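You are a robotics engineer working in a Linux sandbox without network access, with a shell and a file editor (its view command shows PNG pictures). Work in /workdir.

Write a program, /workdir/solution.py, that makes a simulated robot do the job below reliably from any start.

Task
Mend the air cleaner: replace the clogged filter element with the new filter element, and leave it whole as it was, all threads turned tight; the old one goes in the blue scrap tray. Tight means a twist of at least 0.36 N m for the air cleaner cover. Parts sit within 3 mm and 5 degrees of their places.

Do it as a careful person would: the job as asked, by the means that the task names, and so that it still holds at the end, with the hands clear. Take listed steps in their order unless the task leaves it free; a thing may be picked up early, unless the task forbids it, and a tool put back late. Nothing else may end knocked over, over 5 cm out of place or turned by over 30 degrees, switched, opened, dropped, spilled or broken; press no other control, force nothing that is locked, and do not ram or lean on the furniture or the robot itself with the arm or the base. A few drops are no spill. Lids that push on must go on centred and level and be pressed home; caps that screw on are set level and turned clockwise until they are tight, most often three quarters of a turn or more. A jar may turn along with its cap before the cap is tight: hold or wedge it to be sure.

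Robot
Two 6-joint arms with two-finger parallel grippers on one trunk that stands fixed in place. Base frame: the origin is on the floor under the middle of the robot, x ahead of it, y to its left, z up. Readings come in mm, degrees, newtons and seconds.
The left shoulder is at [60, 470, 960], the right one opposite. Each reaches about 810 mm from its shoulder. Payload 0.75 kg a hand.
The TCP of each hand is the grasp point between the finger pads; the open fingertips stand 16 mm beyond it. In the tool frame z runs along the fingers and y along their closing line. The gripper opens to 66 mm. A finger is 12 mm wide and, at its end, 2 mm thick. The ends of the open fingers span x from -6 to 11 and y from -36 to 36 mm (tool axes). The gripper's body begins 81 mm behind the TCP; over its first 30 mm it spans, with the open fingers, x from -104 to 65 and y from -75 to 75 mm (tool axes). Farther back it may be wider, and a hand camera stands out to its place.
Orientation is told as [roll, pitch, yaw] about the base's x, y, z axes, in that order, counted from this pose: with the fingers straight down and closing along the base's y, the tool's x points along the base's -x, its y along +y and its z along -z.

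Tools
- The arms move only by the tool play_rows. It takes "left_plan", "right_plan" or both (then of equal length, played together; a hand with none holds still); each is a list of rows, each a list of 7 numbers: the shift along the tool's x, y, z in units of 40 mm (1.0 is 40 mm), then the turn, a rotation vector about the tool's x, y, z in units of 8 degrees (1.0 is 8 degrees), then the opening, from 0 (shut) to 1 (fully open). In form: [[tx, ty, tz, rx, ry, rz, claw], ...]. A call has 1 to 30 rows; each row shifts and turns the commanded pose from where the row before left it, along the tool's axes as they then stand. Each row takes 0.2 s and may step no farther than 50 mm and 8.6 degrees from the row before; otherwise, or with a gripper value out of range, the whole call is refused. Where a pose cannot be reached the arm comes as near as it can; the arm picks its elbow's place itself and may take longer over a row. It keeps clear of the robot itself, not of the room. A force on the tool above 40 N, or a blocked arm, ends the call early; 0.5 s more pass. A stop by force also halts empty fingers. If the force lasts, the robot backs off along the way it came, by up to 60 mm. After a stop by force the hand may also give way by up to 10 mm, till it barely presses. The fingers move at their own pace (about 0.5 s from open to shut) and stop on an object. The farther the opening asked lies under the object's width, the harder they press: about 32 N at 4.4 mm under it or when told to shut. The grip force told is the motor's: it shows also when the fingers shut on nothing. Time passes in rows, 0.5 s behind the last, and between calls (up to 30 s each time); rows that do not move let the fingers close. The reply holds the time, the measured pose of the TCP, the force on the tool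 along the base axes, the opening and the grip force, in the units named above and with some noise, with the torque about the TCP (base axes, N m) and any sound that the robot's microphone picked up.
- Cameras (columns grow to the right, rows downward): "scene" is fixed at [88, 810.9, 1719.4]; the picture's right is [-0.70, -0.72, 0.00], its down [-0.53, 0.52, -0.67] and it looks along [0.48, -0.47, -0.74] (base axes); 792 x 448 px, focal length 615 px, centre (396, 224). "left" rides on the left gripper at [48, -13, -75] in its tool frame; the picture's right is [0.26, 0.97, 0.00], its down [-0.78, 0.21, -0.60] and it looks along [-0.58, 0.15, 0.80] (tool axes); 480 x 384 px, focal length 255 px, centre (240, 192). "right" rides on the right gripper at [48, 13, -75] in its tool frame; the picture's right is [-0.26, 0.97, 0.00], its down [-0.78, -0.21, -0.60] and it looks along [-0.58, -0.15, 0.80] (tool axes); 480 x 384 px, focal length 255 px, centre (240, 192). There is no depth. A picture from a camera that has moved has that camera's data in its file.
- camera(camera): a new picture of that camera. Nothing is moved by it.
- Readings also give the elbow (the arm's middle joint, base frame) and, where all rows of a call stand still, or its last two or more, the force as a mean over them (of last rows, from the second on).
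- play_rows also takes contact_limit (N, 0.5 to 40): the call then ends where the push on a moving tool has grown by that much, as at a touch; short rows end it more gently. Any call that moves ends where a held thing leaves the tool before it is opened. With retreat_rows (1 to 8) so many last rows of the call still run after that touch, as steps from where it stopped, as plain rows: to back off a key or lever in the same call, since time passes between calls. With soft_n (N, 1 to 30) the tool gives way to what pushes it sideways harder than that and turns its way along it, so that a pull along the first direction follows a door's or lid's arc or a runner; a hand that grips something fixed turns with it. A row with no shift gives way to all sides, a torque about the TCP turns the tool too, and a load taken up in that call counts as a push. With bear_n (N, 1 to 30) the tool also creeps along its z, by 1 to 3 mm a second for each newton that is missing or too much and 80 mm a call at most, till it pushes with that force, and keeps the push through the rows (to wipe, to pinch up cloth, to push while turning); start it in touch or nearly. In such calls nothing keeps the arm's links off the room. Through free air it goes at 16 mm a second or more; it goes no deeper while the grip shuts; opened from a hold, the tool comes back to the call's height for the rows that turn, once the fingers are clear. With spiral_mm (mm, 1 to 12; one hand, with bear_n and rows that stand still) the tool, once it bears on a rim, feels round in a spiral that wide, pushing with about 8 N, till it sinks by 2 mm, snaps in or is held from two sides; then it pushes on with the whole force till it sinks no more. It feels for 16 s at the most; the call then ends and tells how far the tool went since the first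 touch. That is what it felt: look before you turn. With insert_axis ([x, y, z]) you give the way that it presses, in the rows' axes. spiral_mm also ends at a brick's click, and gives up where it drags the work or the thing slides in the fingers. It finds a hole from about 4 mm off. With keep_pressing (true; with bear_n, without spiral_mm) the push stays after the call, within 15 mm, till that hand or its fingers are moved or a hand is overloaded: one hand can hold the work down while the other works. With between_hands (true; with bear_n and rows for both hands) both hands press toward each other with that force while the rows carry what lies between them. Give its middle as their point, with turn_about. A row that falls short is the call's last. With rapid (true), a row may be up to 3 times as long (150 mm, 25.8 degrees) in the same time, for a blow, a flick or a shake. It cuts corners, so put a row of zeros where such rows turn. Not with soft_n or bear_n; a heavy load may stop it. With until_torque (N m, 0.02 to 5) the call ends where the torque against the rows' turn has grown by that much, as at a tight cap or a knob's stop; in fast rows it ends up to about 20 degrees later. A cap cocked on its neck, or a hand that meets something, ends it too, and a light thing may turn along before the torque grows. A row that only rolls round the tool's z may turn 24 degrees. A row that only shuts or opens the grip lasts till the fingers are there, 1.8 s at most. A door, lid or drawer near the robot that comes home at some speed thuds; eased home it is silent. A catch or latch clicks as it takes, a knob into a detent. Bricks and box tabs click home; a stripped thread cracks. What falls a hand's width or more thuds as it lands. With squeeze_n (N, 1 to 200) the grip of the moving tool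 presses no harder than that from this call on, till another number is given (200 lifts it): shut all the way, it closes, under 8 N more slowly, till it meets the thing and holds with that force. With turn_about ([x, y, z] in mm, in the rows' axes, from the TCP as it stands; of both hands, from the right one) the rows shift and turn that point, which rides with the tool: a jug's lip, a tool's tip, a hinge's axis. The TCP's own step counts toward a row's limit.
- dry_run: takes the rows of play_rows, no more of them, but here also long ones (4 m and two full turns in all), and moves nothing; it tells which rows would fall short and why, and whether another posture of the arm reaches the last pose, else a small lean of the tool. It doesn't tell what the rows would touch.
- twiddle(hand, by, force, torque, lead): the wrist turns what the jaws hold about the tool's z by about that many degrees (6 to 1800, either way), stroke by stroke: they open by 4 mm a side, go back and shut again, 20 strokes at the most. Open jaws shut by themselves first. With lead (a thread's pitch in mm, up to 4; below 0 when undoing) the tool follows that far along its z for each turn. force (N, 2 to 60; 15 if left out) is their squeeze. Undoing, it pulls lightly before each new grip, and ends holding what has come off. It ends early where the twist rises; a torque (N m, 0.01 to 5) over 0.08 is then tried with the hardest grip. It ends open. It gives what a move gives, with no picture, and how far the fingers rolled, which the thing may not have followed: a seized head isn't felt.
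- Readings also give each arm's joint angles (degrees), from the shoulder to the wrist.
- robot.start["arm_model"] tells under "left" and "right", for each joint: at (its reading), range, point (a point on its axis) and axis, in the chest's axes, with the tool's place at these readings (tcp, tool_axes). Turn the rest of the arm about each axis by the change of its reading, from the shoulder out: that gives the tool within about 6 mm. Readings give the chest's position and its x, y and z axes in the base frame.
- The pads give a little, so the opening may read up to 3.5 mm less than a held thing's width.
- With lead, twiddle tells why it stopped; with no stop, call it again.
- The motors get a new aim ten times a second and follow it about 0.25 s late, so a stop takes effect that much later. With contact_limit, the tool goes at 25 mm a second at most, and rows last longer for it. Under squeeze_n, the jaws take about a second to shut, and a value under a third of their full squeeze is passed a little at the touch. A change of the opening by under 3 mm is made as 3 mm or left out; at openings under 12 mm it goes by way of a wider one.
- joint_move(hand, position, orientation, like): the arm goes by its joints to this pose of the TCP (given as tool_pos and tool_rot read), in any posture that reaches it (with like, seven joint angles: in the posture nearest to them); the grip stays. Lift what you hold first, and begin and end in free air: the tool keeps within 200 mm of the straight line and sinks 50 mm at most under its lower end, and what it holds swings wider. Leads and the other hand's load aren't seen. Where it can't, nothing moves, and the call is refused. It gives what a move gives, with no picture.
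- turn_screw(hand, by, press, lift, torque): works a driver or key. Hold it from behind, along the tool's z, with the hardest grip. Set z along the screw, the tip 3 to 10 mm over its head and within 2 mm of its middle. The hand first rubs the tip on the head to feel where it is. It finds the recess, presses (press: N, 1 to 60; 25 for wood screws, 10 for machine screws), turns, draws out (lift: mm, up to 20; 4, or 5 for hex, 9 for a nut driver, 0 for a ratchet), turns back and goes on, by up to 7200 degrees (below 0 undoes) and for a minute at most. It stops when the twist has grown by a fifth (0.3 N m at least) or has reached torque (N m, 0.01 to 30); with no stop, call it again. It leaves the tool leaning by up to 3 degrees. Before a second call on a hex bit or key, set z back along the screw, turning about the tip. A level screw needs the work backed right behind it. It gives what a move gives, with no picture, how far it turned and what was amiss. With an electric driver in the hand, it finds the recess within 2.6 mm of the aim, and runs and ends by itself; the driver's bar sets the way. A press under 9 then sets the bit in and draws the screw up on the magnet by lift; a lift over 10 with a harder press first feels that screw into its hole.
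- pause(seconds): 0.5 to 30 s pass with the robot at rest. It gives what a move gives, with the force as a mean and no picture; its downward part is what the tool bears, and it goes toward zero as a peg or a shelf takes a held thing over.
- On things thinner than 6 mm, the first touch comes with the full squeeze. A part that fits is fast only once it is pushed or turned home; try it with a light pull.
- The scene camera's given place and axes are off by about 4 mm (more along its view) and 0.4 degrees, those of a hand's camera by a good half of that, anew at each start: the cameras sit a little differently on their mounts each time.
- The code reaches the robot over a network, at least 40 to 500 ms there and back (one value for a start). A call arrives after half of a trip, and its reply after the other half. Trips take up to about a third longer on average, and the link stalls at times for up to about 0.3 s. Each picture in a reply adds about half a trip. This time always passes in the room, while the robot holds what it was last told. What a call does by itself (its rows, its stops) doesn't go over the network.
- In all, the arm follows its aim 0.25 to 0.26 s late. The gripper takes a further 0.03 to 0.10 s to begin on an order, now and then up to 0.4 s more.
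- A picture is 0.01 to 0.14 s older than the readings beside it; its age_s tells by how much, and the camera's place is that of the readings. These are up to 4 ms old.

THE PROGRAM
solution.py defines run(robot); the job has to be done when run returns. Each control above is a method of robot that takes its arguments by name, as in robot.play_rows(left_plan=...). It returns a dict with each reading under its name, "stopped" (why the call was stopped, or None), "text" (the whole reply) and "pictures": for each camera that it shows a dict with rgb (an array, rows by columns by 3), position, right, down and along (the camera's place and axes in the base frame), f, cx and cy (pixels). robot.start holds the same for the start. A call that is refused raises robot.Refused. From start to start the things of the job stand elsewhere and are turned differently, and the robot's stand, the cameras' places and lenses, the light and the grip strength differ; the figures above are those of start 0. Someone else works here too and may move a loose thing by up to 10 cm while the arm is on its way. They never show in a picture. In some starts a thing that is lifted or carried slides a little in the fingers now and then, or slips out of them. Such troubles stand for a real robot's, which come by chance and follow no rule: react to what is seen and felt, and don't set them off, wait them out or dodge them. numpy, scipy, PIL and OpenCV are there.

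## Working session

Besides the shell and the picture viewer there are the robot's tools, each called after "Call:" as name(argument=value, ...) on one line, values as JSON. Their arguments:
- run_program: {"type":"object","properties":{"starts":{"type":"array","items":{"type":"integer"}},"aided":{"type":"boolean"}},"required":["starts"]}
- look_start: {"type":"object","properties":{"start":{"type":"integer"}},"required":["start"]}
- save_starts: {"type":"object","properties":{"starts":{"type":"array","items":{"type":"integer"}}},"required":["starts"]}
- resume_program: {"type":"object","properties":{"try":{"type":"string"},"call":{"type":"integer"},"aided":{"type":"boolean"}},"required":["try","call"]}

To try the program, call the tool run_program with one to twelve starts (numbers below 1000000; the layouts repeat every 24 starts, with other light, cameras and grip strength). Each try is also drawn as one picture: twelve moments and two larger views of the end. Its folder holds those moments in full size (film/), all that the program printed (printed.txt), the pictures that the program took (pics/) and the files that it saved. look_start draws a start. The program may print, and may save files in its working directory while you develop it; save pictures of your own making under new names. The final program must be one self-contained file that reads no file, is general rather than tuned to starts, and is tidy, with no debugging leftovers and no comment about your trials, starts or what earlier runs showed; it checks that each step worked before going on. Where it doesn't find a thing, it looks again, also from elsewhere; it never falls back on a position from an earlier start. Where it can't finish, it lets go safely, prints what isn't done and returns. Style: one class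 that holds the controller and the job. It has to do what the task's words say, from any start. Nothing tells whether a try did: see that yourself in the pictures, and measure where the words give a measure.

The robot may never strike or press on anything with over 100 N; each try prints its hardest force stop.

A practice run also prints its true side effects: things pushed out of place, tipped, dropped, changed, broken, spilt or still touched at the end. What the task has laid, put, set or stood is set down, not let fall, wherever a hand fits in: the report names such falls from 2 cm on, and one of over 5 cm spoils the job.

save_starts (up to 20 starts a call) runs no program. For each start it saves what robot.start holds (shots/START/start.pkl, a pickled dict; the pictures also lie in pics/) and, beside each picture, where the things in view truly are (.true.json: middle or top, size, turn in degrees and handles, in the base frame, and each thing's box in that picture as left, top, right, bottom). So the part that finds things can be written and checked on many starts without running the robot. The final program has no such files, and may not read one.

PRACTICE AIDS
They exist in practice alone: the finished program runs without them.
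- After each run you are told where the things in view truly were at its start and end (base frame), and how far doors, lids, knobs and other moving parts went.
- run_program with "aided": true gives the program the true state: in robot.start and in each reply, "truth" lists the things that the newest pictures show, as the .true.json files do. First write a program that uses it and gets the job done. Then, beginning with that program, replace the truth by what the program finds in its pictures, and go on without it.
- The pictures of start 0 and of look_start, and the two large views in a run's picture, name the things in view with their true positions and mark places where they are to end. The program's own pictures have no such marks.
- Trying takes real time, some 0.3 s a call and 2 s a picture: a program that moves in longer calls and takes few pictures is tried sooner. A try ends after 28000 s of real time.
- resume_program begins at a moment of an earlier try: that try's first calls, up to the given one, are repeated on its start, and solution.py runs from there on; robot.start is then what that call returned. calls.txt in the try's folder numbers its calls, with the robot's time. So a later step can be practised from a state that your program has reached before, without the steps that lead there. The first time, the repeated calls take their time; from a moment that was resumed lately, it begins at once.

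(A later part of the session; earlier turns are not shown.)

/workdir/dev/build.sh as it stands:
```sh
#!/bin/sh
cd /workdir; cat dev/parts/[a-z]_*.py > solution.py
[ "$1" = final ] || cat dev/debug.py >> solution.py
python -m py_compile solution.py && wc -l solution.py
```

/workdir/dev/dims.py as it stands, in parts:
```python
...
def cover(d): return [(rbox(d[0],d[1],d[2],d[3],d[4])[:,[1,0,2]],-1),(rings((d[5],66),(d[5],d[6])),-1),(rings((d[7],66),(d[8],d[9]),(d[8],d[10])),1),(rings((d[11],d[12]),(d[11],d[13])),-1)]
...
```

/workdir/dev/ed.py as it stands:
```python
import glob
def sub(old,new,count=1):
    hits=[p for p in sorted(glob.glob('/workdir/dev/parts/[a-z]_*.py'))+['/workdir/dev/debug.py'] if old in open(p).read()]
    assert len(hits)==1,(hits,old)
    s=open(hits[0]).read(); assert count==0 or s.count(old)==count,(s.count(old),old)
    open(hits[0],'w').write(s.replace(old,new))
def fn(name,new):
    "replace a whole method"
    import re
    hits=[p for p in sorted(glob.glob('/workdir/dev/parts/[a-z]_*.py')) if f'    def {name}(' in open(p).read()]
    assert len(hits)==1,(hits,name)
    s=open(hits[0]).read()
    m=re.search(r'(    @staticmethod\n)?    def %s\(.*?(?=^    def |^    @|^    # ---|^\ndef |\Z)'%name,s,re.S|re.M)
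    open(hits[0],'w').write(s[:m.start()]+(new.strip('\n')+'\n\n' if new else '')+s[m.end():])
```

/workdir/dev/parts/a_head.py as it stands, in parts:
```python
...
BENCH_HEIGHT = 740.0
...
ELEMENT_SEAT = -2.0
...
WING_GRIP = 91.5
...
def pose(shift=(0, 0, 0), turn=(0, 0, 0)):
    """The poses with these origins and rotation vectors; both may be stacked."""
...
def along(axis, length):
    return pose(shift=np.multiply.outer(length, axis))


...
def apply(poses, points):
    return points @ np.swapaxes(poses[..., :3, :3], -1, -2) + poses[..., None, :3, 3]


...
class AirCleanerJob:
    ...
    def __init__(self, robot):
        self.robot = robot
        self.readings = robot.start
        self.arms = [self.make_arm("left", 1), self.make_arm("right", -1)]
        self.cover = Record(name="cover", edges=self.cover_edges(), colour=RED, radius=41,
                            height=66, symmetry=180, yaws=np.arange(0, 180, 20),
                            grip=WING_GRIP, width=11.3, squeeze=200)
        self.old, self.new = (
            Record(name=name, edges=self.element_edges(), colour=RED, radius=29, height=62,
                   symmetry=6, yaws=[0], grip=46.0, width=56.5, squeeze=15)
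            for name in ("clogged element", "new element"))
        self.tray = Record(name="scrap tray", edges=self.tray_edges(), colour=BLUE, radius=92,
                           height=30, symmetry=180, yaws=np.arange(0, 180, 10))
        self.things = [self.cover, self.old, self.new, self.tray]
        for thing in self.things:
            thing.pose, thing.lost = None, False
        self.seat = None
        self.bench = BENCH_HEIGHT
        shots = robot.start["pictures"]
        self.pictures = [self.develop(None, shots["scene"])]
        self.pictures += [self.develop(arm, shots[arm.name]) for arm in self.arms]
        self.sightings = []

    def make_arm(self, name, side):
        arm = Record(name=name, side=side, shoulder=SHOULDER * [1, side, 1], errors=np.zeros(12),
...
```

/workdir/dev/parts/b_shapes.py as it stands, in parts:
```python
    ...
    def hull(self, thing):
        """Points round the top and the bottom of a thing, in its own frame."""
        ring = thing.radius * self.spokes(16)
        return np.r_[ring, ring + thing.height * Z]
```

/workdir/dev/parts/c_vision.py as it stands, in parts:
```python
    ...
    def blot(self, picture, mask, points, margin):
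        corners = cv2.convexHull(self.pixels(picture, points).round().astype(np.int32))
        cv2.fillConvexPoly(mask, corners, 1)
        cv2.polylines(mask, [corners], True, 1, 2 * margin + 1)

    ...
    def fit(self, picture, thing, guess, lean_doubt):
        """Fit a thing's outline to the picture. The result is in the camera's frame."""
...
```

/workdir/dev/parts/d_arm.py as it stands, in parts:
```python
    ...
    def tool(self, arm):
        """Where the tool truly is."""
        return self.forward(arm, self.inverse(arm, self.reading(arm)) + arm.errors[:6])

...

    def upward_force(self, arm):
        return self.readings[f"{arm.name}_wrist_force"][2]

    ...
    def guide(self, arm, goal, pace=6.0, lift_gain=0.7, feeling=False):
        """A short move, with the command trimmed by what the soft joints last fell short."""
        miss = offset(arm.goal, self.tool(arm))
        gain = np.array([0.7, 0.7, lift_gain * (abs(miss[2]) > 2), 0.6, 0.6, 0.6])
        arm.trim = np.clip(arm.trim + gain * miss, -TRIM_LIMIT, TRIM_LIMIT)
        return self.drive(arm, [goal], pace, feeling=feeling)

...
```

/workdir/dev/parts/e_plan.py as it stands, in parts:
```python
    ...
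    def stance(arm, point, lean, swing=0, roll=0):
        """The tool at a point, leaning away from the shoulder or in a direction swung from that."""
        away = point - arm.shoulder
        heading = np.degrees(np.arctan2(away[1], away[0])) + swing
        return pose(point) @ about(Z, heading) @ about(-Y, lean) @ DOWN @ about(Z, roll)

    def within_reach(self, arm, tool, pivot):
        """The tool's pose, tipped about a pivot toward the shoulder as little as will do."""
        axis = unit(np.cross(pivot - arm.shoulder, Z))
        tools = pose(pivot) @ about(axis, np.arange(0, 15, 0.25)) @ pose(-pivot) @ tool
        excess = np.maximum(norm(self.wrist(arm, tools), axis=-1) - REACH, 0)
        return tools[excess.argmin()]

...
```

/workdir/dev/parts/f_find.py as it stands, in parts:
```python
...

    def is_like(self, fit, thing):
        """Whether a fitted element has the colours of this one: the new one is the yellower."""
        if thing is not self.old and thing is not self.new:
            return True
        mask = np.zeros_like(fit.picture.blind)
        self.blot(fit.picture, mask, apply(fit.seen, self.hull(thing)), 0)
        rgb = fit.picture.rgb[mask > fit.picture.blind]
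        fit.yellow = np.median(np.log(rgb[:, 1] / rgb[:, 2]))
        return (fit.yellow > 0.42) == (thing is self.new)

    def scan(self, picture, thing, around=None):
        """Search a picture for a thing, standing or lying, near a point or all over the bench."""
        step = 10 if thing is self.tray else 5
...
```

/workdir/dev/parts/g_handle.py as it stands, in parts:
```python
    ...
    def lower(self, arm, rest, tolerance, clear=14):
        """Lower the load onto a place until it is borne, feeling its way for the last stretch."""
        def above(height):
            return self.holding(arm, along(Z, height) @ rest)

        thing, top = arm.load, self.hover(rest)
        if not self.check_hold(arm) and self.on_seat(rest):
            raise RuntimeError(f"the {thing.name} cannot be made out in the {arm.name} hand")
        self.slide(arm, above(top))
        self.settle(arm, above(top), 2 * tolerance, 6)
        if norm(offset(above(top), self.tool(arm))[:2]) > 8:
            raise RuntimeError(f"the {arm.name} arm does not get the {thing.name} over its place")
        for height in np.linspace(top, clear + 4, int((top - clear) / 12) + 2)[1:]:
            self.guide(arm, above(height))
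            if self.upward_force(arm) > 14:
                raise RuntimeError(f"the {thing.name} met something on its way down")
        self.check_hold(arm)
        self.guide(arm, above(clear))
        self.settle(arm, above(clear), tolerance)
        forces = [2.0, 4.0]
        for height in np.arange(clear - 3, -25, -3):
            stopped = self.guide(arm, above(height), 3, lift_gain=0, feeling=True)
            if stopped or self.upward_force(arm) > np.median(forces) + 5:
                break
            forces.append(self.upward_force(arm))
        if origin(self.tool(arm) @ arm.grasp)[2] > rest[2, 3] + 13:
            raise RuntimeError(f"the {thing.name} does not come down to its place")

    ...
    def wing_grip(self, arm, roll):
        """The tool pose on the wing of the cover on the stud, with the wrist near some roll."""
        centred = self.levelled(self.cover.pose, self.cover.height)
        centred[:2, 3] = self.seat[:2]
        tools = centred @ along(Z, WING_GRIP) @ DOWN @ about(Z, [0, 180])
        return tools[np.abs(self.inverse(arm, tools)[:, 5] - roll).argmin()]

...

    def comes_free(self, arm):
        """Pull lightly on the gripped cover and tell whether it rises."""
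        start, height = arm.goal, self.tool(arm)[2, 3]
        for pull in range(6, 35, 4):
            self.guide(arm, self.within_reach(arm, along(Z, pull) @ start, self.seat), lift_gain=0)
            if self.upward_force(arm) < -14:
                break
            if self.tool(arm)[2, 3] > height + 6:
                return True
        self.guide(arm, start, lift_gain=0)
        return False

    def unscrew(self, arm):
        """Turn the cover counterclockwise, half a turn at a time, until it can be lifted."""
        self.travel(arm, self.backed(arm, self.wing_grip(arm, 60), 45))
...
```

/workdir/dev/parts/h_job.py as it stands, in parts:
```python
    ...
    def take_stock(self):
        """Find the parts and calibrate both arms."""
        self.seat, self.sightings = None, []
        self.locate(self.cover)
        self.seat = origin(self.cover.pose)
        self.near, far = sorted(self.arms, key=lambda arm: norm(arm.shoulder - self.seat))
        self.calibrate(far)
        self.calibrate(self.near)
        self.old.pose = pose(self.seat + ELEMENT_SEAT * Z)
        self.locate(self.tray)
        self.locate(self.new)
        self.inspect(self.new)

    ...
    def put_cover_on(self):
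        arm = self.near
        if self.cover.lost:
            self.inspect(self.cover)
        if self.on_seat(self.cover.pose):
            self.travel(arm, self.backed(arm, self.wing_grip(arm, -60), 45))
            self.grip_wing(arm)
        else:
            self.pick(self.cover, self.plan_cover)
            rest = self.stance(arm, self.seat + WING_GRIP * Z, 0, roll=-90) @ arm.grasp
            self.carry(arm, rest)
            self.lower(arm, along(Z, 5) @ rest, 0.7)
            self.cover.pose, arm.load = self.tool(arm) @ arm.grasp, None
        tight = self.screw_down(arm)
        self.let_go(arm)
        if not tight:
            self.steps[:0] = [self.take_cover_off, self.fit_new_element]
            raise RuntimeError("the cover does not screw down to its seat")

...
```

```bash
cd /workdir/dev; python - <<'E'
from ed import *
fn('is_like','''
    def is_like(self, fit, thing):
        """Whether a fitted element has the colours of this one: the new one is the yellower."""
        held = any(thing is arm.load for arm in self.arms)
        if held or thing is self.cover or thing is self.tray:
            return True
        mask = np.zeros_like(fit.picture.blind)
        self.blot(fit.picture, mask, apply(fit.seen, self.hull(thing)), 0)
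        rgb = fit.picture.rgb[mask > fit.picture.blind]
        fit.yellow = np.percentile(np.log(rgb[:, 1] / rgb[:, 2]), 75)
        return (fit.yellow > 0.43) == (thing is self.new)
''')
fn('comes_free','''
    def comes_free(self, arm):
        """Pull lightly on the gripped cover and tell whether it rises."""
        start, height = arm.goal, self.tool(arm)[2, 3]
        for pull in range(6, 35, 4):
            goal = self.within_reach(arm, along(Z, pull) @ start, self.seat)
            stopped = self.guide(arm, goal, lift_gain=0, feeling=True)
            if stopped or self.force(arm)[2] < -11.5 or norm(self.force(arm)) > 28:
                break
            if self.tool(arm)[2, 3] > height + 6:
                return True
        self.guide(arm, start, lift_gain=0, feeling=True)
        return False
''')
fn('upward_force','''
    def force(self, arm):
        return self.readings[f"{arm.name}_wrist_force"]
''')
sub('self.upward_force(arm)','self.force(arm)[2]',0)
sub('''            rest = self.stance(arm, self.seat + WING_GRIP * Z, 0, roll=-90) @ arm.grasp
''','''            self.cover.pose = self.as_found
            rest = self.wing_grip(arm, -70) @ arm.grasp
''')
sub('''        self.old.pose = pose(self.seat + ELEMENT_SEAT * Z)
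        self.locate''','''        self.as_found, self.old.pose = self.cover.pose, pose(self.seat + ELEMENT_SEAT * Z)
        self.locate''')
sub('''        self.seat = None
        self.bench = BENCH_HEIGHT
''','''        self.seat = self.as_found = self.near = None
        self.bench = BENCH_HEIGHT
''')
sub('''        self.sightings = []

    def make_arm''','''        self.sightings, self.steps = [], []

    def make_arm''')
E
./build.sh
```

```text
1319 solution.py
```

Call:
run_program(starts=[24,25,28,29,31,32,33,35,37,38,39,42])

```text
start 24: the program ran to its end; ended at 703 s after 400 calls; force stops 0; side effects: none; picture: runs/017_start24/film.png
truly, at the start (base frame, mm): new filter element middle [518.0, -96.0, 771.0], turned -20.0 degrees; air cleaner cover middle [470.0, 140.0, 900.0], turned -90.0 degrees; intake scrap top [443.0, 313.0, 744.0], turned -117.0 degrees; blue scrap tray middle [443.0, 313.0, 755.0], turned -117.0 degrees
truly, at the end (base frame, mm): air cleaner cover middle [470.0, 140.0, 900.0], turned 85.0 degrees; clogged filter element middle [444.0, 311.0, 775.0], turned 66.0 degrees; intake scrap top [443.0, 313.0, 744.0], turned -117.0 degrees; blue scrap tray middle [443.0, 313.0, 755.0], turned -117.0 degrees
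Done: the new element is in, the cover tight, the old element in the tray.

start 25: the program ran to its end; ended at 525 s after 365 calls; force stops 0; side effects: none; picture: runs/017_start25/film.png
truly, at the start (base frame, mm): new filter element middle [288.0, -180.0, 771.0], turned -71.0 degrees; air cleaner cover middle [370.0, 40.0, 900.0], turned -90.0 degrees; intake scrap top [454.0, 310.0, 744.0], turned -120.0 degrees; blue scrap tray middle [454.0, 310.0, 755.0], turned -120.0 degrees
truly, at the end (base frame, mm): air cleaner cover middle [370.0, 40.0, 900.0], turned 87.0 degrees; clogged filter element middle [453.0, 309.0, 775.0], turned -42.0 degrees; intake scrap top [454.0, 310.0, 744.0], turned -120.0 degrees; blue scrap tray middle [454.0, 310.0, 755.0], turned -120.0 degrees
Done: the new element is in, the cover tight, the old element in the tray.

start 28: the program ran to its end; ended at 659 s after 396 calls; force stops 0; side effects: none; picture: runs/017_start28/film.png
truly, at the start (base frame, mm): new filter element middle [546.0, -169.0, 771.0], turned 18.0 degrees; air cleaner cover middle [470.0, 90.0, 900.0], turned -90.0 degrees; intake scrap top [448.0, 365.0, 744.0], turned -108.0 degrees; blue scrap tray middle [448.0, 365.0, 755.0], turned -108.0 degrees
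truly, at the end (base frame, mm): air cleaner cover middle [470.0, 90.0, 900.0], turned 86.0 degrees; clogged filter element middle [449.0, 363.0, 775.0], turned 102.0 degrees; intake scrap top [448.0, 365.0, 744.0], turned -108.0 degrees; blue scrap tray middle [448.0, 365.0, 755.0], turned -108.0 degrees
Done: the new element is in, the cover tight, the old element in the tray.

start 29: the program ran to its end; ended at 926 s after 552 calls; force stops 0; side effects: none; picture: runs/017_start29/film.png
truly, at the start (base frame, mm): new filter element middle [321.0, -203.0, 771.0], turned -136.0 degrees; air cleaner cover middle [370.0, 40.0, 900.0], turned -90.0 degrees; intake scrap top [435.0, 205.0, 744.0], turned -69.0 degrees; blue scrap tray middle [435.0, 205.0, 755.0], turned -69.0 degrees
truly, at the end (base frame, mm): air cleaner cover middle [370.0, 40.0, 900.0], turned 87.0 degrees; clogged filter element middle [433.0, 203.0, 775.0], turned 178.0 degrees; intake scrap top [435.0, 205.0, 744.0], turned -69.0 degrees
Setback: the cover could not be gripped.
Done: the new element is in, the cover tight, the old element in the tray.

start 31: the program ran to its end; ended at 537 s after 381 calls; force stops 0; side effects: none; picture: runs/017_start31/film.png
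truly, at the start (base frame, mm): new filter element middle [353.0, -155.0, 771.0], turned -7.0 degrees; air cleaner cover middle [370.0, 90.0, 900.0], turned -90.0 degrees; intake scrap top [400.0, 235.0, 744.0], turned -122.0 degrees; blue scrap tray middle [400.0, 235.0, 755.0], turned -122.0 degrees
truly, at the end (base frame, mm): air cleaner cover middle [370.0, 90.0, 900.0], turned 87.0 degrees; clogged filter element middle [397.0, 234.0, 775.0], turned -154.0 degrees
Setback: the clogged element slipped out of the left hand.
Done: the new element is in, the cover tight, the old element in the tray.

start 32: the program ran to its end; ended at 472 s after 350 calls; force stops 0; side effects: none; picture: runs/017_start32/film.png
truly, at the start (base frame, mm): new filter element middle [358.0, -148.0, 771.0], turned -43.0 degrees; air cleaner cover middle [370.0, 40.0, 900.0], turned -90.0 degrees; intake scrap top [389.0, 248.0, 744.0], turned -60.0 degrees; blue scrap tray middle [389.0, 248.0, 755.0], turned -60.0 degrees
truly, at the end (base frame, mm): air cleaner cover middle [370.0, 40.0, 900.0], turned 73.0 degrees; clogged filter element middle [390.0, 246.0, 775.0], turned -137.0 degrees; intake scrap top [389.0, 248.0, 744.0], turned -60.0 degrees
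Done: the new element is in, the cover tight, the old element in the tray.

start 33: the program ran to its end; ended at 650 s after 399 calls; force stops 0; side effects: none; picture: runs/017_start33/film.png
truly, at the start (base frame, mm): new filter element middle [276.0, -174.0, 771.0], turned 22.0 degrees; air cleaner cover middle [370.0, 40.0, 900.0], turned -90.0 degrees; intake scrap top [383.0, 253.0, 744.0], turned -52.0 degrees; blue scrap tray middle [383.0, 253.0, 755.0], turned -52.0 degrees
truly, at the end (base frame, mm): air cleaner cover middle [370.0, 40.0, 900.0], turned 82.0 degrees; clogged filter element middle [383.0, 252.0, 775.0], turned -138.0 degrees; intake scrap top [383.0, 253.0, 744.0], turned -52.0 degrees
Done: the new element is in, the cover tight, the old element in the tray.

start 35: the program ran to its end; ended at 694 s after 372 calls; force stops 0; side effects: none; picture: runs/017_start35/film.png
truly, at the start (base frame, mm): new filter element middle [409.0, -143.0, 771.0], turned 45.0 degrees; air cleaner cover middle [370.0, 40.0, 900.0], turned -90.0 degrees; intake scrap top [383.0, 236.0, 744.0], turned -118.0 degrees; blue scrap tray middle [383.0, 236.0, 755.0], turned -118.0 degrees
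truly, at the end (base frame, mm): air cleaner cover middle [370.0, 40.0, 900.0], turned 87.0 degrees; clogged filter element middle [383.0, 235.0, 775.0], turned -138.0 degrees; intake scrap top [383.0, 236.0, 744.0], turned -118.0 degrees
Done: the new element is in, the cover tight, the old element in the tray.

start 37: the program ran to its end; ended at 536 s after 402 calls; force stops 0; side effects: none; picture: runs/017_start37/film.png
truly, at the start (base frame, mm): new filter element middle [393.0, -170.0, 771.0], turned -32.0 degrees; air cleaner cover middle [370.0, 140.0, 900.0], turned -90.0 degrees; intake scrap top [330.0, 339.0, 744.0], turned -98.0 degrees; blue scrap tray middle [330.0, 339.0, 755.0], turned -98.0 degrees
truly, at the end (base frame, mm): air cleaner cover middle [370.0, 140.0, 900.0], turned -96.0 degrees; clogged filter element middle [331.0, 343.0, 775.0], turned -20.0 degrees; intake scrap top [330.0, 339.0, 744.0], turned -98.0 degrees; blue scrap tray middle [330.0, 339.0, 755.0], turned -98.0 degrees
Setback: the cover slipped out of the left hand.
Setback: the cover slipped out of the left hand.
Done: the new element is in, the cover tight, the old element in the tray.

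start 38: the program ran to its end; ended at 588 s after 380 calls; force stops 0; side effects: none; picture: runs/017_start38/film.png
truly, at the start (base frame, mm): new filter element middle [481.0, -295.0, 771.0], turned -92.0 degrees; air cleaner cover middle [420.0, 40.0, 900.0], turned -90.0 degrees; intake scrap top [411.0, 164.0, 744.0], turned -97.0 degrees; blue scrap tray middle [411.0, 164.0, 755.0], turned -97.0 degrees
truly, at the end (base frame, mm): air cleaner cover middle [420.0, 40.0, 900.0], turned -96.0 degrees; clogged filter element middle [414.0, 163.0, 775.0], turned -90.0 degrees; intake scrap top [411.0, 164.0, 744.0], turned -97.0 degrees
Done: the new element is in, the cover tight, the old element in the tray.

start 39: the program ran to its end; ended at 576 s after 369 calls; force stops 0; side effects: none; picture: runs/017_start39/film.png
truly, at the start (base frame, mm): new filter element middle [321.0, -202.0, 771.0], turned -87.0 degrees; air cleaner cover middle [370.0, 40.0, 900.0], turned -90.0 degrees; intake scrap top [455.0, 179.0, 744.0], turned -53.0 degrees; blue scrap tray middle [455.0, 179.0, 755.0], turned -53.0 degrees
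truly, at the end (base frame, mm): air cleaner cover middle [370.0, 40.0, 900.0], turned 87.0 degrees; clogged filter element middle [453.0, 178.0, 775.0], turned -67.0 degrees; intake scrap top [455.0, 179.0, 744.0], turned -53.0 degrees
Done: the new element is in, the cover tight, the old element in the tray.

start 42: the program ran to its end; ended at 590 s after 441 calls; force stops 0; side effects: none; picture: runs/017_start42/film.png
truly, at the start (base frame, mm): new filter element middle [425.0, -123.0, 771.0], turned -33.0 degrees; air cleaner cover middle [370.0, 40.0, 900.0], turned -90.0 degrees; intake scrap top [356.0, 315.0, 744.0], turned -96.0 degrees; blue scrap tray middle [356.0, 315.0, 755.0], turned -96.0 degrees; air cleaner leaflet middle [567.0, 419.0, 873.0], turned -92.0 degrees
truly, at the end (base frame, mm): air cleaner cover middle [370.0, 40.0, 900.0], turned 87.0 degrees; clogged filter element middle [360.0, 315.0, 775.0], turned 41.0 degrees; intake scrap top [356.0, 315.0, 744.0], turned -96.0 degrees; air cleaner leaflet middle [567.0, 419.0, 873.0], turned -92.0 degrees; blue scrap tray middle [356.0, 315.0, 755.0], turned -96.0 degrees
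Setback: the new element does not sit flat on its seat.
Done: the new element is in, the cover tight, the old element in the tray.
```

```bash
cd /workdir/runs; cp ../solution.py ../dev/good_017.py; n=$(grep -n "^STEP" 017_start29/out.txt | head -1 | cut -d: -f1); head -$n 017_start29/out.txt | grep -E "^SEE|shut" | tail -32 | cut -c1-190; echo; grep -B14 -A6 "^STEP" 017_start42/out.txt | head -30 | cut -c1-190; grep -E "^(HOLD|TOUCH|PLAN)" 017_start42/out.txt | cut -c1-120
```

```text
SEE 136 cover [-54.5 344.  -93.2] top [-54.4 343.9 -27.2] tilt [ 0.1 -0.1] yaw -24 m 1.00 s 0.46 n 44 y 0.00 sd [0.9 1.  0.7 1.  0.4 1.7]
SEE 151 scrap tray [  66.2  165.6 -111.1] top [ 66.1 165.4 -81.1] tilt [-0.2 -0.5] yaw 111 m 1.00 s 0.94 n 34 y 0.00 sd [0.3 0.9 2.1 1.5 1.  1. ]
SEE 153 clogged element [-0.1 -0.2 -1.8] top [-0.2 -0.3 60.2] tilt [-0.1 -0.1] yaw 0 m 0.97 s 0.97 n 107 y 0.18 sd [ 0.4  0.2  0.5  0.2  8.9 12.1]
SEE 157 clogged element [ 0.5  0.2 -1.9] top [ 0.2  0.2 60.1] tilt [-0.3 -0. ] yaw 0 m 0.96 s 0.96 n 106 y 0.19 sd [ 0.3  0.2  0.3  0.2  8.9 12.1]
  164 l shut/pick/scrap_old_element t311 [-0.8  1.4 40.5] err [-0.9  1.2 -3.6  0.4  0.3 -0.2] trim [-2.7  0.8 -5.2] j7 -66 F [-7.3, 10.8, -0.3] Tz 0.04 w 56.3 13.3
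SEE 174 clogged element [ 67.6 166.1 -47.9] top [ 67.7 161.7  13.9] tilt [ 0.1 -4.1] yaw -84 m 0.96 s 0.77 n 86 y 0.00 sd [ 0.2  0.1  0.2  0.3  9.6 11. ]
SEE 180 clogged element [ 69.9 164.5 -62.3] top [ 69.  164.9  -0.3] tilt [-0.8  0.3] yaw -84 m 0.90 s 0.72 n 81 y 0.00 sd [ 0.2  0.1  0.2  0.4  9.9 11.3]
SEE 203 clogged element [  64.   162.6 -109.9] top [ 63.7 162.9 -47.9] tilt [-0.3  0.3] yaw -84 m 0.96 s 0.96 n 109 y 0.22 sd [ 0.3  0.2  0.4  0.5  9.7 11.4]
SEE 206 new element [ -53.2 -241.7 -113.6] top [ -53.1 -241.5  -51.6] tilt [0.1 0.2] yaw -1 m 0.93 s 0.93 n 109 y 0.74 sd [ 0.3  0.2  0.5  1.1 11.7  9.3]
SEE 211 new element [ -53.1 -241.6 -114.3] top [ -53.2 -241.5  -52.3] tilt [-0.1  0.1] yaw -1 m 0.97 s 0.97 n 111 y 0.75 sd [ 0.3  0.1  0.3  1.  11.6  9.5]
  218 r shut/pick/fit_new_element t395 [ -52.8 -241.3  -69.2] err [ 0.4  0.2 -0.9 -0.2 -0.1 -0.3] trim [ 3.2  0.6 -2.7] j7 -2 F [-3.3, -3.4, 1.5] Tz 0.05 w 57.4 12.0
SEE 227 new element [-0.4 -0.1 96.5] top [ -0.2  -0.3 158.5] tilt [ 0.1 -0.2] yaw 60 m 0.91 s 0.71 n 81 y 0.00 sd [ 0.1  0.1  0.2  0.9 11.6  9.5]
SEE 236 new element [-0.1  1.2 21.2] top [-0.4  0.7 83.2] tilt [-0.3 -0.4] yaw 60 m 0.92 s 0.72 n 82 y 0.00 sd [ 0.2  0.1  0.2  0.9 11.6  9.5]
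SEE 256 new element [ 0.4  0.9 -1.9] top [-0.   0.9 60.1] tilt [-0.4  0. ] yaw 60 m 0.95 s 0.95 n 109 y 0.75 sd [ 0.2  0.1  0.3  1.  11.5  9.6]
SEE 259 cover [ -56.   342.6 -115.7] top [-55.9 342.9 -49.7] tilt [0.1 0.3] yaw -25 m 0.95 s 0.95 n 86 y 0.00 sd [0.5 0.6 0.8 0.7 0.6 0.5]
SEE 264 cover [ -55.9  343.  -115.3] top [-56.  343.2 -49.3] tilt [-0.1  0.1] yaw -25 m 0.95 s 0.95 n 86 y 0.00 sd [0.4 0.5 0.6 0.6 0.5 0.4]
  271 l shut/pick/put_cover_on t477 [-56.1 343.6 -24. ] err [-0.1  0.5 -0.3  0.   0.1  0.1] trim [-3.1  2.6 -2.5] j7 5 F [1.8, -0.7, 2.0] Tz 0.05 w 20.6 33.2
SEE 278 cover [ -56.   343.  -116.3] top [-55.9 343.2 -50.3] tilt [0.1 0.2] yaw -25 m 0.95 s 0.95 n 86 y 0.00 sd [0.5 0.6 0.8 0.7 0.6 0.5]
SEE 284 cover [ -55.1  343.4 -115.1] top [-55.3 343.5 -49.1] tilt [-0.2  0.1] yaw -24 m 0.95 s 0.95 n 86 y 0.00 sd [0.4 0.5 0.6 0.6 0.5 0.4]
  292 l shut/pick/put_cover_on t506 [-56.3 343.7 -25. ] err [-1.   0.3 -1.4  0.1  0.1 -0.3] trim [-3.5  1.7 -1.3] j7 5 F [1.2, -0.1, 0.0] Tz 0.0 w 20.6 32.7
SEE 299 cover [ -55.9  343.1 -115.6] top [-56.  343.2 -49.6] tilt [-0.   0.1] yaw -24 m 0.95 s 0.95 n 86 y 0.00 sd [0.5 0.6 0.8 0.7 0.5 0.5]
SEE 304 cover [ -55.7  343.6 -115.5] top [-55.8 343.6 -49.5] tilt [-0.1  0. ] yaw -25 m 0.95 s 0.95 n 86 y 0.00 sd [0.4 0.5 0.6 0.6 0.5 0.4]
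  311 l shut/pick/put_cover_on t534 [-56.6 343.7 -24.4] err [-0.8  0.1 -0.4  0.1 -0.  -0.1] trim [-2.7  2.4 -1.4] j7 5 F [-1.6, 0.9, 2.4] Tz 0.0 w 20.6 33.3
SEE 318 cover [ -56.5  343.2 -116.2] top [-56.2 343.4 -50.2] tilt [0.3 0.1] yaw -25 m 0.95 s 0.95 n 86 y 0.00 sd [0.5 0.6 0.8 0.7 0.6 0.5]
SEE 326 cover [ -56.1  343.5 -115.6] top [-56.  343.6 -49.6] tilt [0.1 0. ] yaw -24 m 0.95 s 0.95 n 86 y 0.00 sd [0.4 0.4 0.6 0.5 0.5 0.4]
  334 l shut/pick/put_cover_on t566 [-56.9 343.7 -25.7] err [-1.   0.1 -1.7  0.3  0.1  0.1] trim [-3.1  1.3 -0.9] j7 4 F [-1.5, 1.0, 1.0] Tz 0.0 w 20.6 33.4
SEE 341 cover [ -56.2  343.2 -116.1] top [-56.1 343.2 -50.1] tilt [0.2 0. ] yaw -24 m 0.95 s 0.95 n 86 y 0.00 sd [0.5 0.6 0.8 0.7 0.5 0.5]
SEE 346 cover [ -55.7  343.6 -115.5] top [-56.  343.7 -49.5] tilt [-0.3  0.1] yaw -24 m 0.95 s 0.95 n 86 y 0.00 sd [0.4 0.4 0.6 0.5 0.5 0.4]
  353 l shut/pick/put_cover_on t594 [-57.  343.7 -24.2] err [-1.  -0.  -0.2  0.   0.1 -0.1] trim [-2.9  2.7 -0.7] j7 5 F [1.8, -0.6, 1.8] Tz 0.02 w 20.6 33.2
SEE 360 cover [ -56.1  342.5 -115.9] top [-56.  342.6 -49.9] tilt [0.1 0.1] yaw -14 m 0.93 s 0.93 n 85 y 0.00 sd [0.4 0.6 0.8 0.7 0.5 0.5]
SEE 364 cover [ -55.7  342.9 -115.5] top [-55.6 342.9 -49.5] tilt [0.1 0.1] yaw -14 m 0.95 s 0.95 n 86 y 0.00 sd [0.4 0.4 0.6 0.6 0.5 0.4]
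  371 l shut/pick/put_cover_on t620 [-56.  343.5 -25.3] err [-0.4  0.6 -1.3  0.   0.  -0.1] trim [-2.8  2.7 -2.1] j7 -5 F [-3.2, 1.2, 2.9] Tz 0.02 w 20.6 33.4

  242 r lower/lower/set_down/fit_new_element t330 [ 1.1 -0.7 54.2] err [-0.1 -0.7 -1.9 -0.2  0.2 -0.1] trim [-1.3 -0.9 -4.6] j7 -106 F [-5.6, -13.6, -1.7] Tz 0.1 w 56.4 12.8
  243 r lower/lower/set_down/fit_new_element t331 [ 1.4  1.  53.8] err [ 0.2  1.   0.7 -0.1 -0.2  0.1] trim [-1.2 -0.3 -4.6] j7 -106 F [-1.3, -2.9, 1.7] Tz -0.14 w 56.4 12.2
  244 r lower/lower/set_down/fit_new_element t332 [ 1.   0.1 49.4] err [-0.3  0.1 -0.7 -0.1 -0.2  0.2] trim [-1.3 -1.  -4.6] j7 -105 F [-1.2, -2.6, 0.5] Tz -0.14 w 56.4 12.9
  245 r lower/lower/set_down/fit_new_element t333 [ 1.  -0.4 46.4] err [-0.2 -0.4 -0.7 -0.1 -0.   0.2] trim [-1.2 -1.1 -4.6] j7 -105 F [-0.3, 0.6, 1.0] Tz -0.12 w 56.4 12.0
  246 r lower/lower/set_down/fit_new_element t334 [ 1.4  0.1 46.1] err [ 0.2  0.   2.   0.2 -0.   0.1] trim [-1.  -0.7 -4.6] j7 -105 F [1.0, 0.5, 3.6] Tz -0.12 w 56.4 12.3
  247 r lower/lower/set_down/fit_new_element t335 [ 1.6  0.2 45.8] err [ 0.3  0.1  4.7  0.2 -0.2  0.1] trim [-1.2 -0.8 -4.6] j7 -105 F [-0.8, 3.1, 7.6] Tz -0.11 w 56.4 12.7
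TOUCH 0.7
  248 r set_down/fit_new_element t336 [ 1.6  0.1 45.8] err [ 0.4  0.   1.7  0.2 -0.1  0.1] trim [-1.4 -0.9 -4.6] j7 -105 F [-4.3, -11.6, 3.2] Tz 0.14 w 56.4 12.9
  249 r open/let_go/set_down/fit_new_element t338 [ 1.6  0.1 45.8] err [ 0.4  0.   1.7  0.2 -0.1  0.1] trim [-1.4 -0.9 -4.6] j7 -105 F [1.3, 1.9, 0.5] Tz -0.01 w 66.0 0.0
  250 r slide/let_go/set_down/fit_new_elemen t339 [-5.9 -2.1 45.1] err [ -0.3  -2.3 -11.   -1.3   0.6   0. ] trim [-1.7 -0.9 -4.6] j7 -105 F [-2.3, -5.5, -1.8] Tz 0.14 w 66.0 0.0
  251 r slide/let_go/set_down/fit_new_elemen t340 [-12.4   0.4  55.1] err [  0.1   0.1 -12.8  -1.4   0.7  -0.3] trim [-1.6  0.7  3.1] j7 -105 F [3.6, 10.6, -3.2] Tz 0.05 w 66.0 0.1
  252 r slide/let_go/set_down/fit_new_elemen t342 [-18.8   0.8  79.4] err [ 0.5  0.4 -0.4 -0.4  0.1 -0.2] trim [-1.6  0.6 12.1] j7 -105 F [3.6, 9.4, -3.6] Tz 0.16 w 66.0 0.1
  253 r slide/let_go/set_down/fit_new_elemen t343 [-26.7   2.8  92.6] err [-0.4  2.3  0.8  0.3 -0.1  0.2] trim [-2.   0.4 12.1] j7 -105 F [5.0, 15.6, -0.5] Tz 0.09 w 66.0 0.0
SEE 254 new element [-2.  -1.2  0.8] top [ 0.8 -0.1 62.7] tilt [2.6 1. ] yaw 0 m 0.98 s 0.98 n 94 y 0.62 sd [ 0.9  0.6  0.4  2.3  1.6 14.5]
STEP fit_new_element
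  255 r travel/look_at/inspect/fit_new_eleme t350 [ -82.7 -578.9  262.9] err [ 0.3 -0.3  0.9  1.1  0.5  0.2] trim [0. 0. 0.] j7 -1 F [6.3, -1.2, 3.1] Tz 0.02 w 66.0 0.1
  256 l travel/look_at/inspect/fit_new_eleme t354 [-31.2  44.1 158.8] err [-2.1  3.3 -0.5  0.2  0.   0. ] trim [0. 0. 0.] j7 -0 F [-5.4, 7.8, -3.5] Tz -0.03 w 66.0 0.0
SEE 257 new element [ 0.1  0.6 -1.5] top [-0.2  0.7 60.5] tilt [-0.3  0.1] yaw 0 m 0.98 s 0.98 n 116 y 0.76 sd [ 0.3  0.3  0.7  1.  11.6  9.5]
STEP put_cover_on
  258 l travel/approach/pick/put_cover_on t358 [-55.5 476.7  63.4] err [ 0.3 -3.7  1.6 -0.9  0.4 -0.3] trim [0. 0. 0.] j7 -1 F [7.8, 0.8, -0.1] Tz 0.05 w 66.0 0.1
SEE 259 cover [ -55.7  480.8 -115.9] top [-55.6 480.8 -49.9] tilt [0.1 0. ] yaw 11 m 0.95 s 0.95 n 86 y 0.00 sd [0.5 0.6 0.8 0.7 0.6 0.5]
  260 l slide/approach/pick/put_cover_on t359 [-54.3 479.3  56.9] err [ 1.4 -1.2  4.2 -0.2 -0.7 -0.3] trim [-0.2  2.6  0. ] j7 -1 F [1.4, 0.6, 3.8] Tz 0.05 w 66.0 0.0
  261 l slide/approach/pick/put_cover_on t360 [-55.2 480.5  44.6] err [ 0.5 -0.1  0.8 -0.2 -0.3  0.1] trim [-1.2  3.4 -2.9] j7 -1 F [1.2, -0.4, 3.7] Tz -0.01 w 66.0 0.1
  262 l slide/approach/pick/put_cover_on t361 [-55.9 481.2  34.8] err [-0.3  0.4  0.1  0.  -0.3  0.3] trim [-1.5  3.5 -2.9] j7 -1 F [1.1, 0.7, 3.8] Tz 0.01 w 66.0 0.1
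  263 l slide/approach/pick/put_cover_on t362 [-55.2 481.2  26.7] err [ 0.4  0.4  1.1 -0.1  0.2  0.3] trim [-1.4  3.2 -2.9] j7 -1 F [1.7, 0.6, 4.0] Tz 0.01 w 66.0 0.2
--
  422 l settle/grip_wing/screw_down/put_cove t566 [ 0.3 -0.1 96.2] err [ 0.3 -0.1  1.5  0.2 -0.1  0.1] trim [ 2.2 -0.7  9. ] j7 -91 F [-3.3, 5.3, -3.7] Tz 0.0 w 66.0 0.1
  423 l shut/grip_wing/screw_down/put_cover_ t567 [ 0.   0.4 96.3] err [0.  0.4 1.6 0.3 0.  0.1] trim [ 2.2 -0.7  9. ] j7 -91 F [0.0, 0.5, 0.5] Tz 0.01 w 11.2 33.1
  424 l roll/screw_down/put_cover_on t571 [-0.6 -0.4 95.8] err [-0. -0. -0.  0.  0. -0.] trim [0. 0. 0.] j7 40 F [3.6, -5.1, 2.6] Tz -0.15 w 11.2 33.0 stopped in row 19 (left hand): the torq
  425 l roll/pull_tight/screw_down/put_cover t572 [-0.6 -0.4 95.8] err [ 0.  -0.  -0.   0.1  0.1  2.1] trim [0. 0. 0.] j7 39 F [-8.0, 10.3, -1.2] Tz 0.05 w 11.2 33.1
HOLD True [ 0.4 -0.1 92.3] change [ 1.5  0.1  0.8 -0.   0.7 -0.1]
HOLD True [ 0.4 -0.1 92.2] change [-0.1  0.  -0.1 -0.  -0.  -0.2]
TOUCH -1.6
PLAN clogged element left cost 21.5 lean -45 from [ 0.  0. -2.] to [ -12.7  276.7 -109. ]
HOLD True [ 2.8  0.2 46.1] change [ 0.4 -0.4  0.6  0.5  4.4  0.5]
HOLD True [ 2.7  0.1 45.8] change [ 0.4 -0.7 -0.1  0.6  0.3  0.5]
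TOUCH -0.2
PLAN new element right cost 15.3 lean -30 from [  52.8 -165.4 -113. ] to [ 0.  0. -2.]
HOLD True [ 1.2  0.  47.2] change [-1.5 -0.5  0.5  0.6  0.2  0.3]
HOLD True [ 1.2  0.  47.1] change [-0.1  0.  -0.1  0.  -0.1  0. ]
TOUCH 0.7
HOLD True [ 1.2 -0.1 91.7] change [-0.6  0.3  0.3 -0.2 -1.1 -0.2]
HOLD True [ 1.1  0.1 91.7] change [ 0.1  0.1 -0.  -0.2  0.1  0.2]
TOUCH -1.2
```

```bash
cd /workdir/runs; for r in 017_start32 017_start25; do echo $r; awk '/^TOUCH/{n++} n>=4' $r/out.txt | grep -E "^SEE.*cover|roll/" | sed -E 's/err.*j7/j7/; s/F \[[^]]*\]//; s/sd .*//' | cut -c1-170; done
```

```text
017_start32
  278 l roll/screw_down/put_cover_on t359 [-0.6  0.1 94.5] j7 86  Tz 0.06 w 11.2 29.4
  280 l roll/screw_down/put_cover_on t363 [-0.5  0.9 88.2] j7 -92  Tz 0.01 w 66.0 0.0
SEE 281 cover [-0.3  0.7  3.6] top [-0.1  0.4 69.6] tilt [ 0.1 -0.2] yaw -141 m 0.95 s 0.73 n 70 y 0.00 
  286 l roll/screw_down/put_cover_on t372 [ 0.  -0.  95.8] j7 87  Tz 0.07 w 11.2 29.0
  288 l roll/screw_down/put_cover_on t376 [ 0.1 -0.5 94.8] j7 -92  Tz 0.02 w 66.0 0.0
SEE 289 cover [-0.2  0.6  3.1] top [ 0.   0.4 69.1] tilt [ 0.2 -0.2] yaw 39 m 0.96 s 0.74 n 72 y 0.00 
  297 l roll/screw_down/put_cover_on t388 [-0.5  0.2 92.7] j7 87  Tz 0.1 w 11.2 28.8
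  299 l roll/screw_down/put_cover_on t392 [-0.3 -0.1 95.9] j7 -92  Tz -0.01 w 66.0 0.1
SEE 300 cover [-0.2  0.3  2.7] top [-0.   0.  68.7] tilt [ 0.2 -0.2] yaw 39 m 0.96 s 0.77 n 75 y 0.00 
  303 l roll/screw_down/put_cover_on t399 [-0.   0.2 95.7] j7 87  Tz 0.11 w 11.2 29.3
  305 l roll/screw_down/put_cover_on t403 [ 0.5 -0.  97.4] j7 -92  Tz 0.02 w 66.0 0.1
SEE 306 cover [-0.1  0.5  1.9] top [-0.   0.2 67.9] tilt [ 0.  -0.3] yaw 39 m 0.96 s 0.80 n 77 y 0.00 
  309 l roll/screw_down/put_cover_on t411 [-0.3 -0.1 94.5] j7 87  Tz 0.1 w 11.2 28.4
  311 l roll/screw_down/put_cover_on t415 [-0.1 -0.1 95. ] j7 -92  Tz 0.02 w 66.0 0.1
SEE 312 cover [0.  0.3 1.4] top [ 0.1  0.1 67.4] tilt [ 0.1 -0.2] yaw 39 m 0.96 s 0.78 n 76 y 0.00 
  315 l roll/screw_down/put_cover_on t423 [-0.1  0.1 94.5] j7 86  Tz 0.12 w 11.2 29.1
  317 l roll/screw_down/put_cover_on t427 [-0.   0.6 95.3] j7 -92  Tz 0.0 w 66.0 0.1
SEE 318 cover [-0.   0.3  0.9] top [ 0.1  0.1 66.9] tilt [ 0.1 -0.2] yaw 39 m 0.96 s 0.79 n 76 y 0.00 
  323 l roll/screw_down/put_cover_on t437 [-0.3 -0.  94.1] j7 86  Tz 0.03 w 11.2 29.2
  325 l roll/screw_down/put_cover_on t441 [ 0.  -0.2 93.2] j7 -93  Tz 0.0 w 66.0 0.0
SEE 326 cover [-0.1  0.3  0.4] top [-0.   0.1 66.4] tilt [ 0.  -0.2] yaw 39 m 0.96 s 0.78 n 76 y 0.00 
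  329 l roll/screw_down/put_cover_on t449 [-0.3  0.4 91.8] j7 54  Tz -0.14 w 11.2 28.7 stopped in row 21 (left hand): the torque grew by the amount asked; the commanded p
  330 l roll/pull_tight/screw_down/put_cover t450 [-0.3  0.4 91.9] j7 54  Tz 0.14 w 11.2 28.4
  331 l roll/pull_tight/screw_down/put_cover t451 [-0.3  0.3 91.9] j7 55  Tz 0.32 w 11.2 28.9
  332 l roll/pull_tight/screw_down/put_cover t452 [-0.4  0.3 91.9] j7 56  Tz 0.49 w 11.2 29.6
  333 l roll/pull_tight/screw_down/put_cover t452 [-0.5  0.3 92. ] j7 57  Tz 0.54 w 11.6 29.3
  334 l roll/pull_tight/screw_down/put_cover t453 [-0.6  0.2 91.9] j7 59  Tz 0.58 w 11.9 29.1
  335 l roll/pull_tight/screw_down/put_cover t454 [-0.7  0.2 91.9] j7 61  Tz 0.63 w 12.6 29.0
  336 l roll/pull_tight/screw_down/put_cover t455 [-0.8  0.2 91.9] j7 63  Tz 0.63 w 12.9 29.1
  337 l roll/pull_tight/screw_down/put_cover t456 [-0.7  0.3 91.9] j7 65  Tz 0.71 w 13.6 28.7
SEE 339 cover [-0.3 -0.1  0.2] top [-0.2  0.1 66.2] tilt [0.1 0.1] yaw 72 m 0.90 s 0.74 n 78 y 0.00 
017_start25
  298 l roll/screw_down/put_cover_on t408 [-0.5 -0.3 95. ] j7 88  Tz 0.11 w 11.2 29.6
  300 l roll/screw_down/put_cover_on t412 [-0.3  0.8 94.2] j7 -91  Tz 0.01 w 65.9 0.0
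SEE 301 cover [-0.1  0.1  4.1] top [-0.1 -0.  70.1] tilt [-0.  -0.1] yaw -143 m 0.95 s 0.76 n 73 y 0.00 
  305 l roll/screw_down/put_cover_on t422 [-0.7 -1.  96.2] j7 88  Tz 0.1 w 11.2 30.0
  307 l roll/screw_down/put_cover_on t425 [-0.2 -1.3 95.7] j7 -91  Tz 0.03 w 65.9 0.0
SEE 308 cover [ 0.1 -0.1  3.1] top [ 0.  -0.2 69.1] tilt [-0.1 -0.1] yaw 37 m 0.96 s 0.75 n 73 y 0.00 
  311 l roll/screw_down/put_cover_on t433 [-0.3 -0.3 95.1] j7 88  Tz 0.07 w 11.2 30.0
  313 l roll/screw_down/put_cover_on t437 [ 0.4 -0.6 94. ] j7 -91  Tz -0.05 w 65.9 0.1
SEE 314 cover [0.3 0.2 2.7] top [-0.1 -0.2 68.7] tilt [-0.3 -0.4] yaw 37 m 0.96 s 0.76 n 73 y 0.00 
  317 l roll/screw_down/put_cover_on t444 [-0.   0.2 91.5] j7 88  Tz 0.11 w 11.2 29.7
  319 l roll/screw_down/put_cover_on t448 [-0.2  1.7 90.6] j7 -91  Tz 0.02 w 65.9 0.0
SEE 320 cover [-0.   0.6  2.2] top [-0.3  0.3 68.2] tilt [-0.2 -0.2] yaw 38 m 0.96 s 0.76 n 73 y 0.00 
  324 l roll/screw_down/put_cover_on t460 [-0.8 -0.9 91.2] j7 88  Tz 0.09 w 11.2 30.5
  326 l roll/screw_down/put_cover_on t464 [-0.2 -2.8 94. ] j7 -91  Tz 0.03 w 65.9 0.1
SEE 327 cover [-0.1  0.1  1.7] top [-0.2 -0.1 67.7] tilt [-0.1 -0.1] yaw 37 m 0.96 s 0.75 n 73 y 0.00 
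  331 l roll/screw_down/put_cover_on t472 [ 0.  -0.  91.4] j7 88  Tz 0.1 w 11.2 29.5
  333 l roll/screw_down/put_cover_on t476 [ 0.3  1.  91.4] j7 -91  Tz 0.01 w 65.9 0.0
SEE 334 cover [-0.   0.5  1.4] top [-0.2  0.2 67.4] tilt [-0.1 -0.2] yaw 37 m 0.96 s 0.77 n 74 y 0.00 
  337 l roll/screw_down/put_cover_on t487 [-0.8 -0.6 89.4] j7 88  Tz 0.09 w 11.2 30.1
  339 l roll/screw_down/put_cover_on t492 [ 0.1  1.4 89.6] j7 -91  Tz -0.04 w 65.9 0.1
SEE 340 cover [0.2 0.1 0.7] top [ 0.1 -0.  66.7] tilt [-0.1 -0.1] yaw 37 m 0.96 s 0.76 n 73 y 0.00 
  344 l roll/screw_down/put_cover_on t502 [-0.  -1.4 92.3] j7 37  Tz -0.13 w 11.2 29.8 stopped in row 18 (left hand): the torque grew by the amount asked; the commanded p
  345 l roll/pull_tight/screw_down/put_cover t503 [-0.  -1.4 92.3] j7 37  Tz 0.16 w 11.2 29.7
  346 l roll/pull_tight/screw_down/put_cover t503 [-0.1 -1.2 92.3] j7 38  Tz 0.34 w 11.2 30.0
  347 l roll/pull_tight/screw_down/put_cover t504 [-0.2 -1.1 92.3] j7 39  Tz 0.54 w 11.5 29.8
  348 l roll/pull_tight/screw_down/put_cover t505 [-0.4 -1.  92.2] j7 41  Tz 0.55 w 11.5 30.5
  349 l roll/pull_tight/screw_down/put_cover t506 [-0.6 -0.9 92.3] j7 42  Tz 0.62 w 12.2 29.9
  350 l roll/pull_tight/screw_down/put_cover t507 [-0.7 -1.1 92.3] j7 44  Tz 0.6 w 12.5 29.2
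  351 l roll/pull_tight/screw_down/put_cover t508 [-0.7 -1.2 92.3] j7 46  Tz 0.63 w 12.8 30.0
  352 l roll/pull_tight/screw_down/put_cover t508 [-0.7 -1.4 92.3] j7 48  Tz 0.68 w 13.4 30.3
SEE 354 cover [-0.2  0.2  0.7] top [-0.1 -0.2 66.7] tilt [ 0.1 -0.3] yaw 87 m 0.85 s 0.69 n 72 y 0.00 
```

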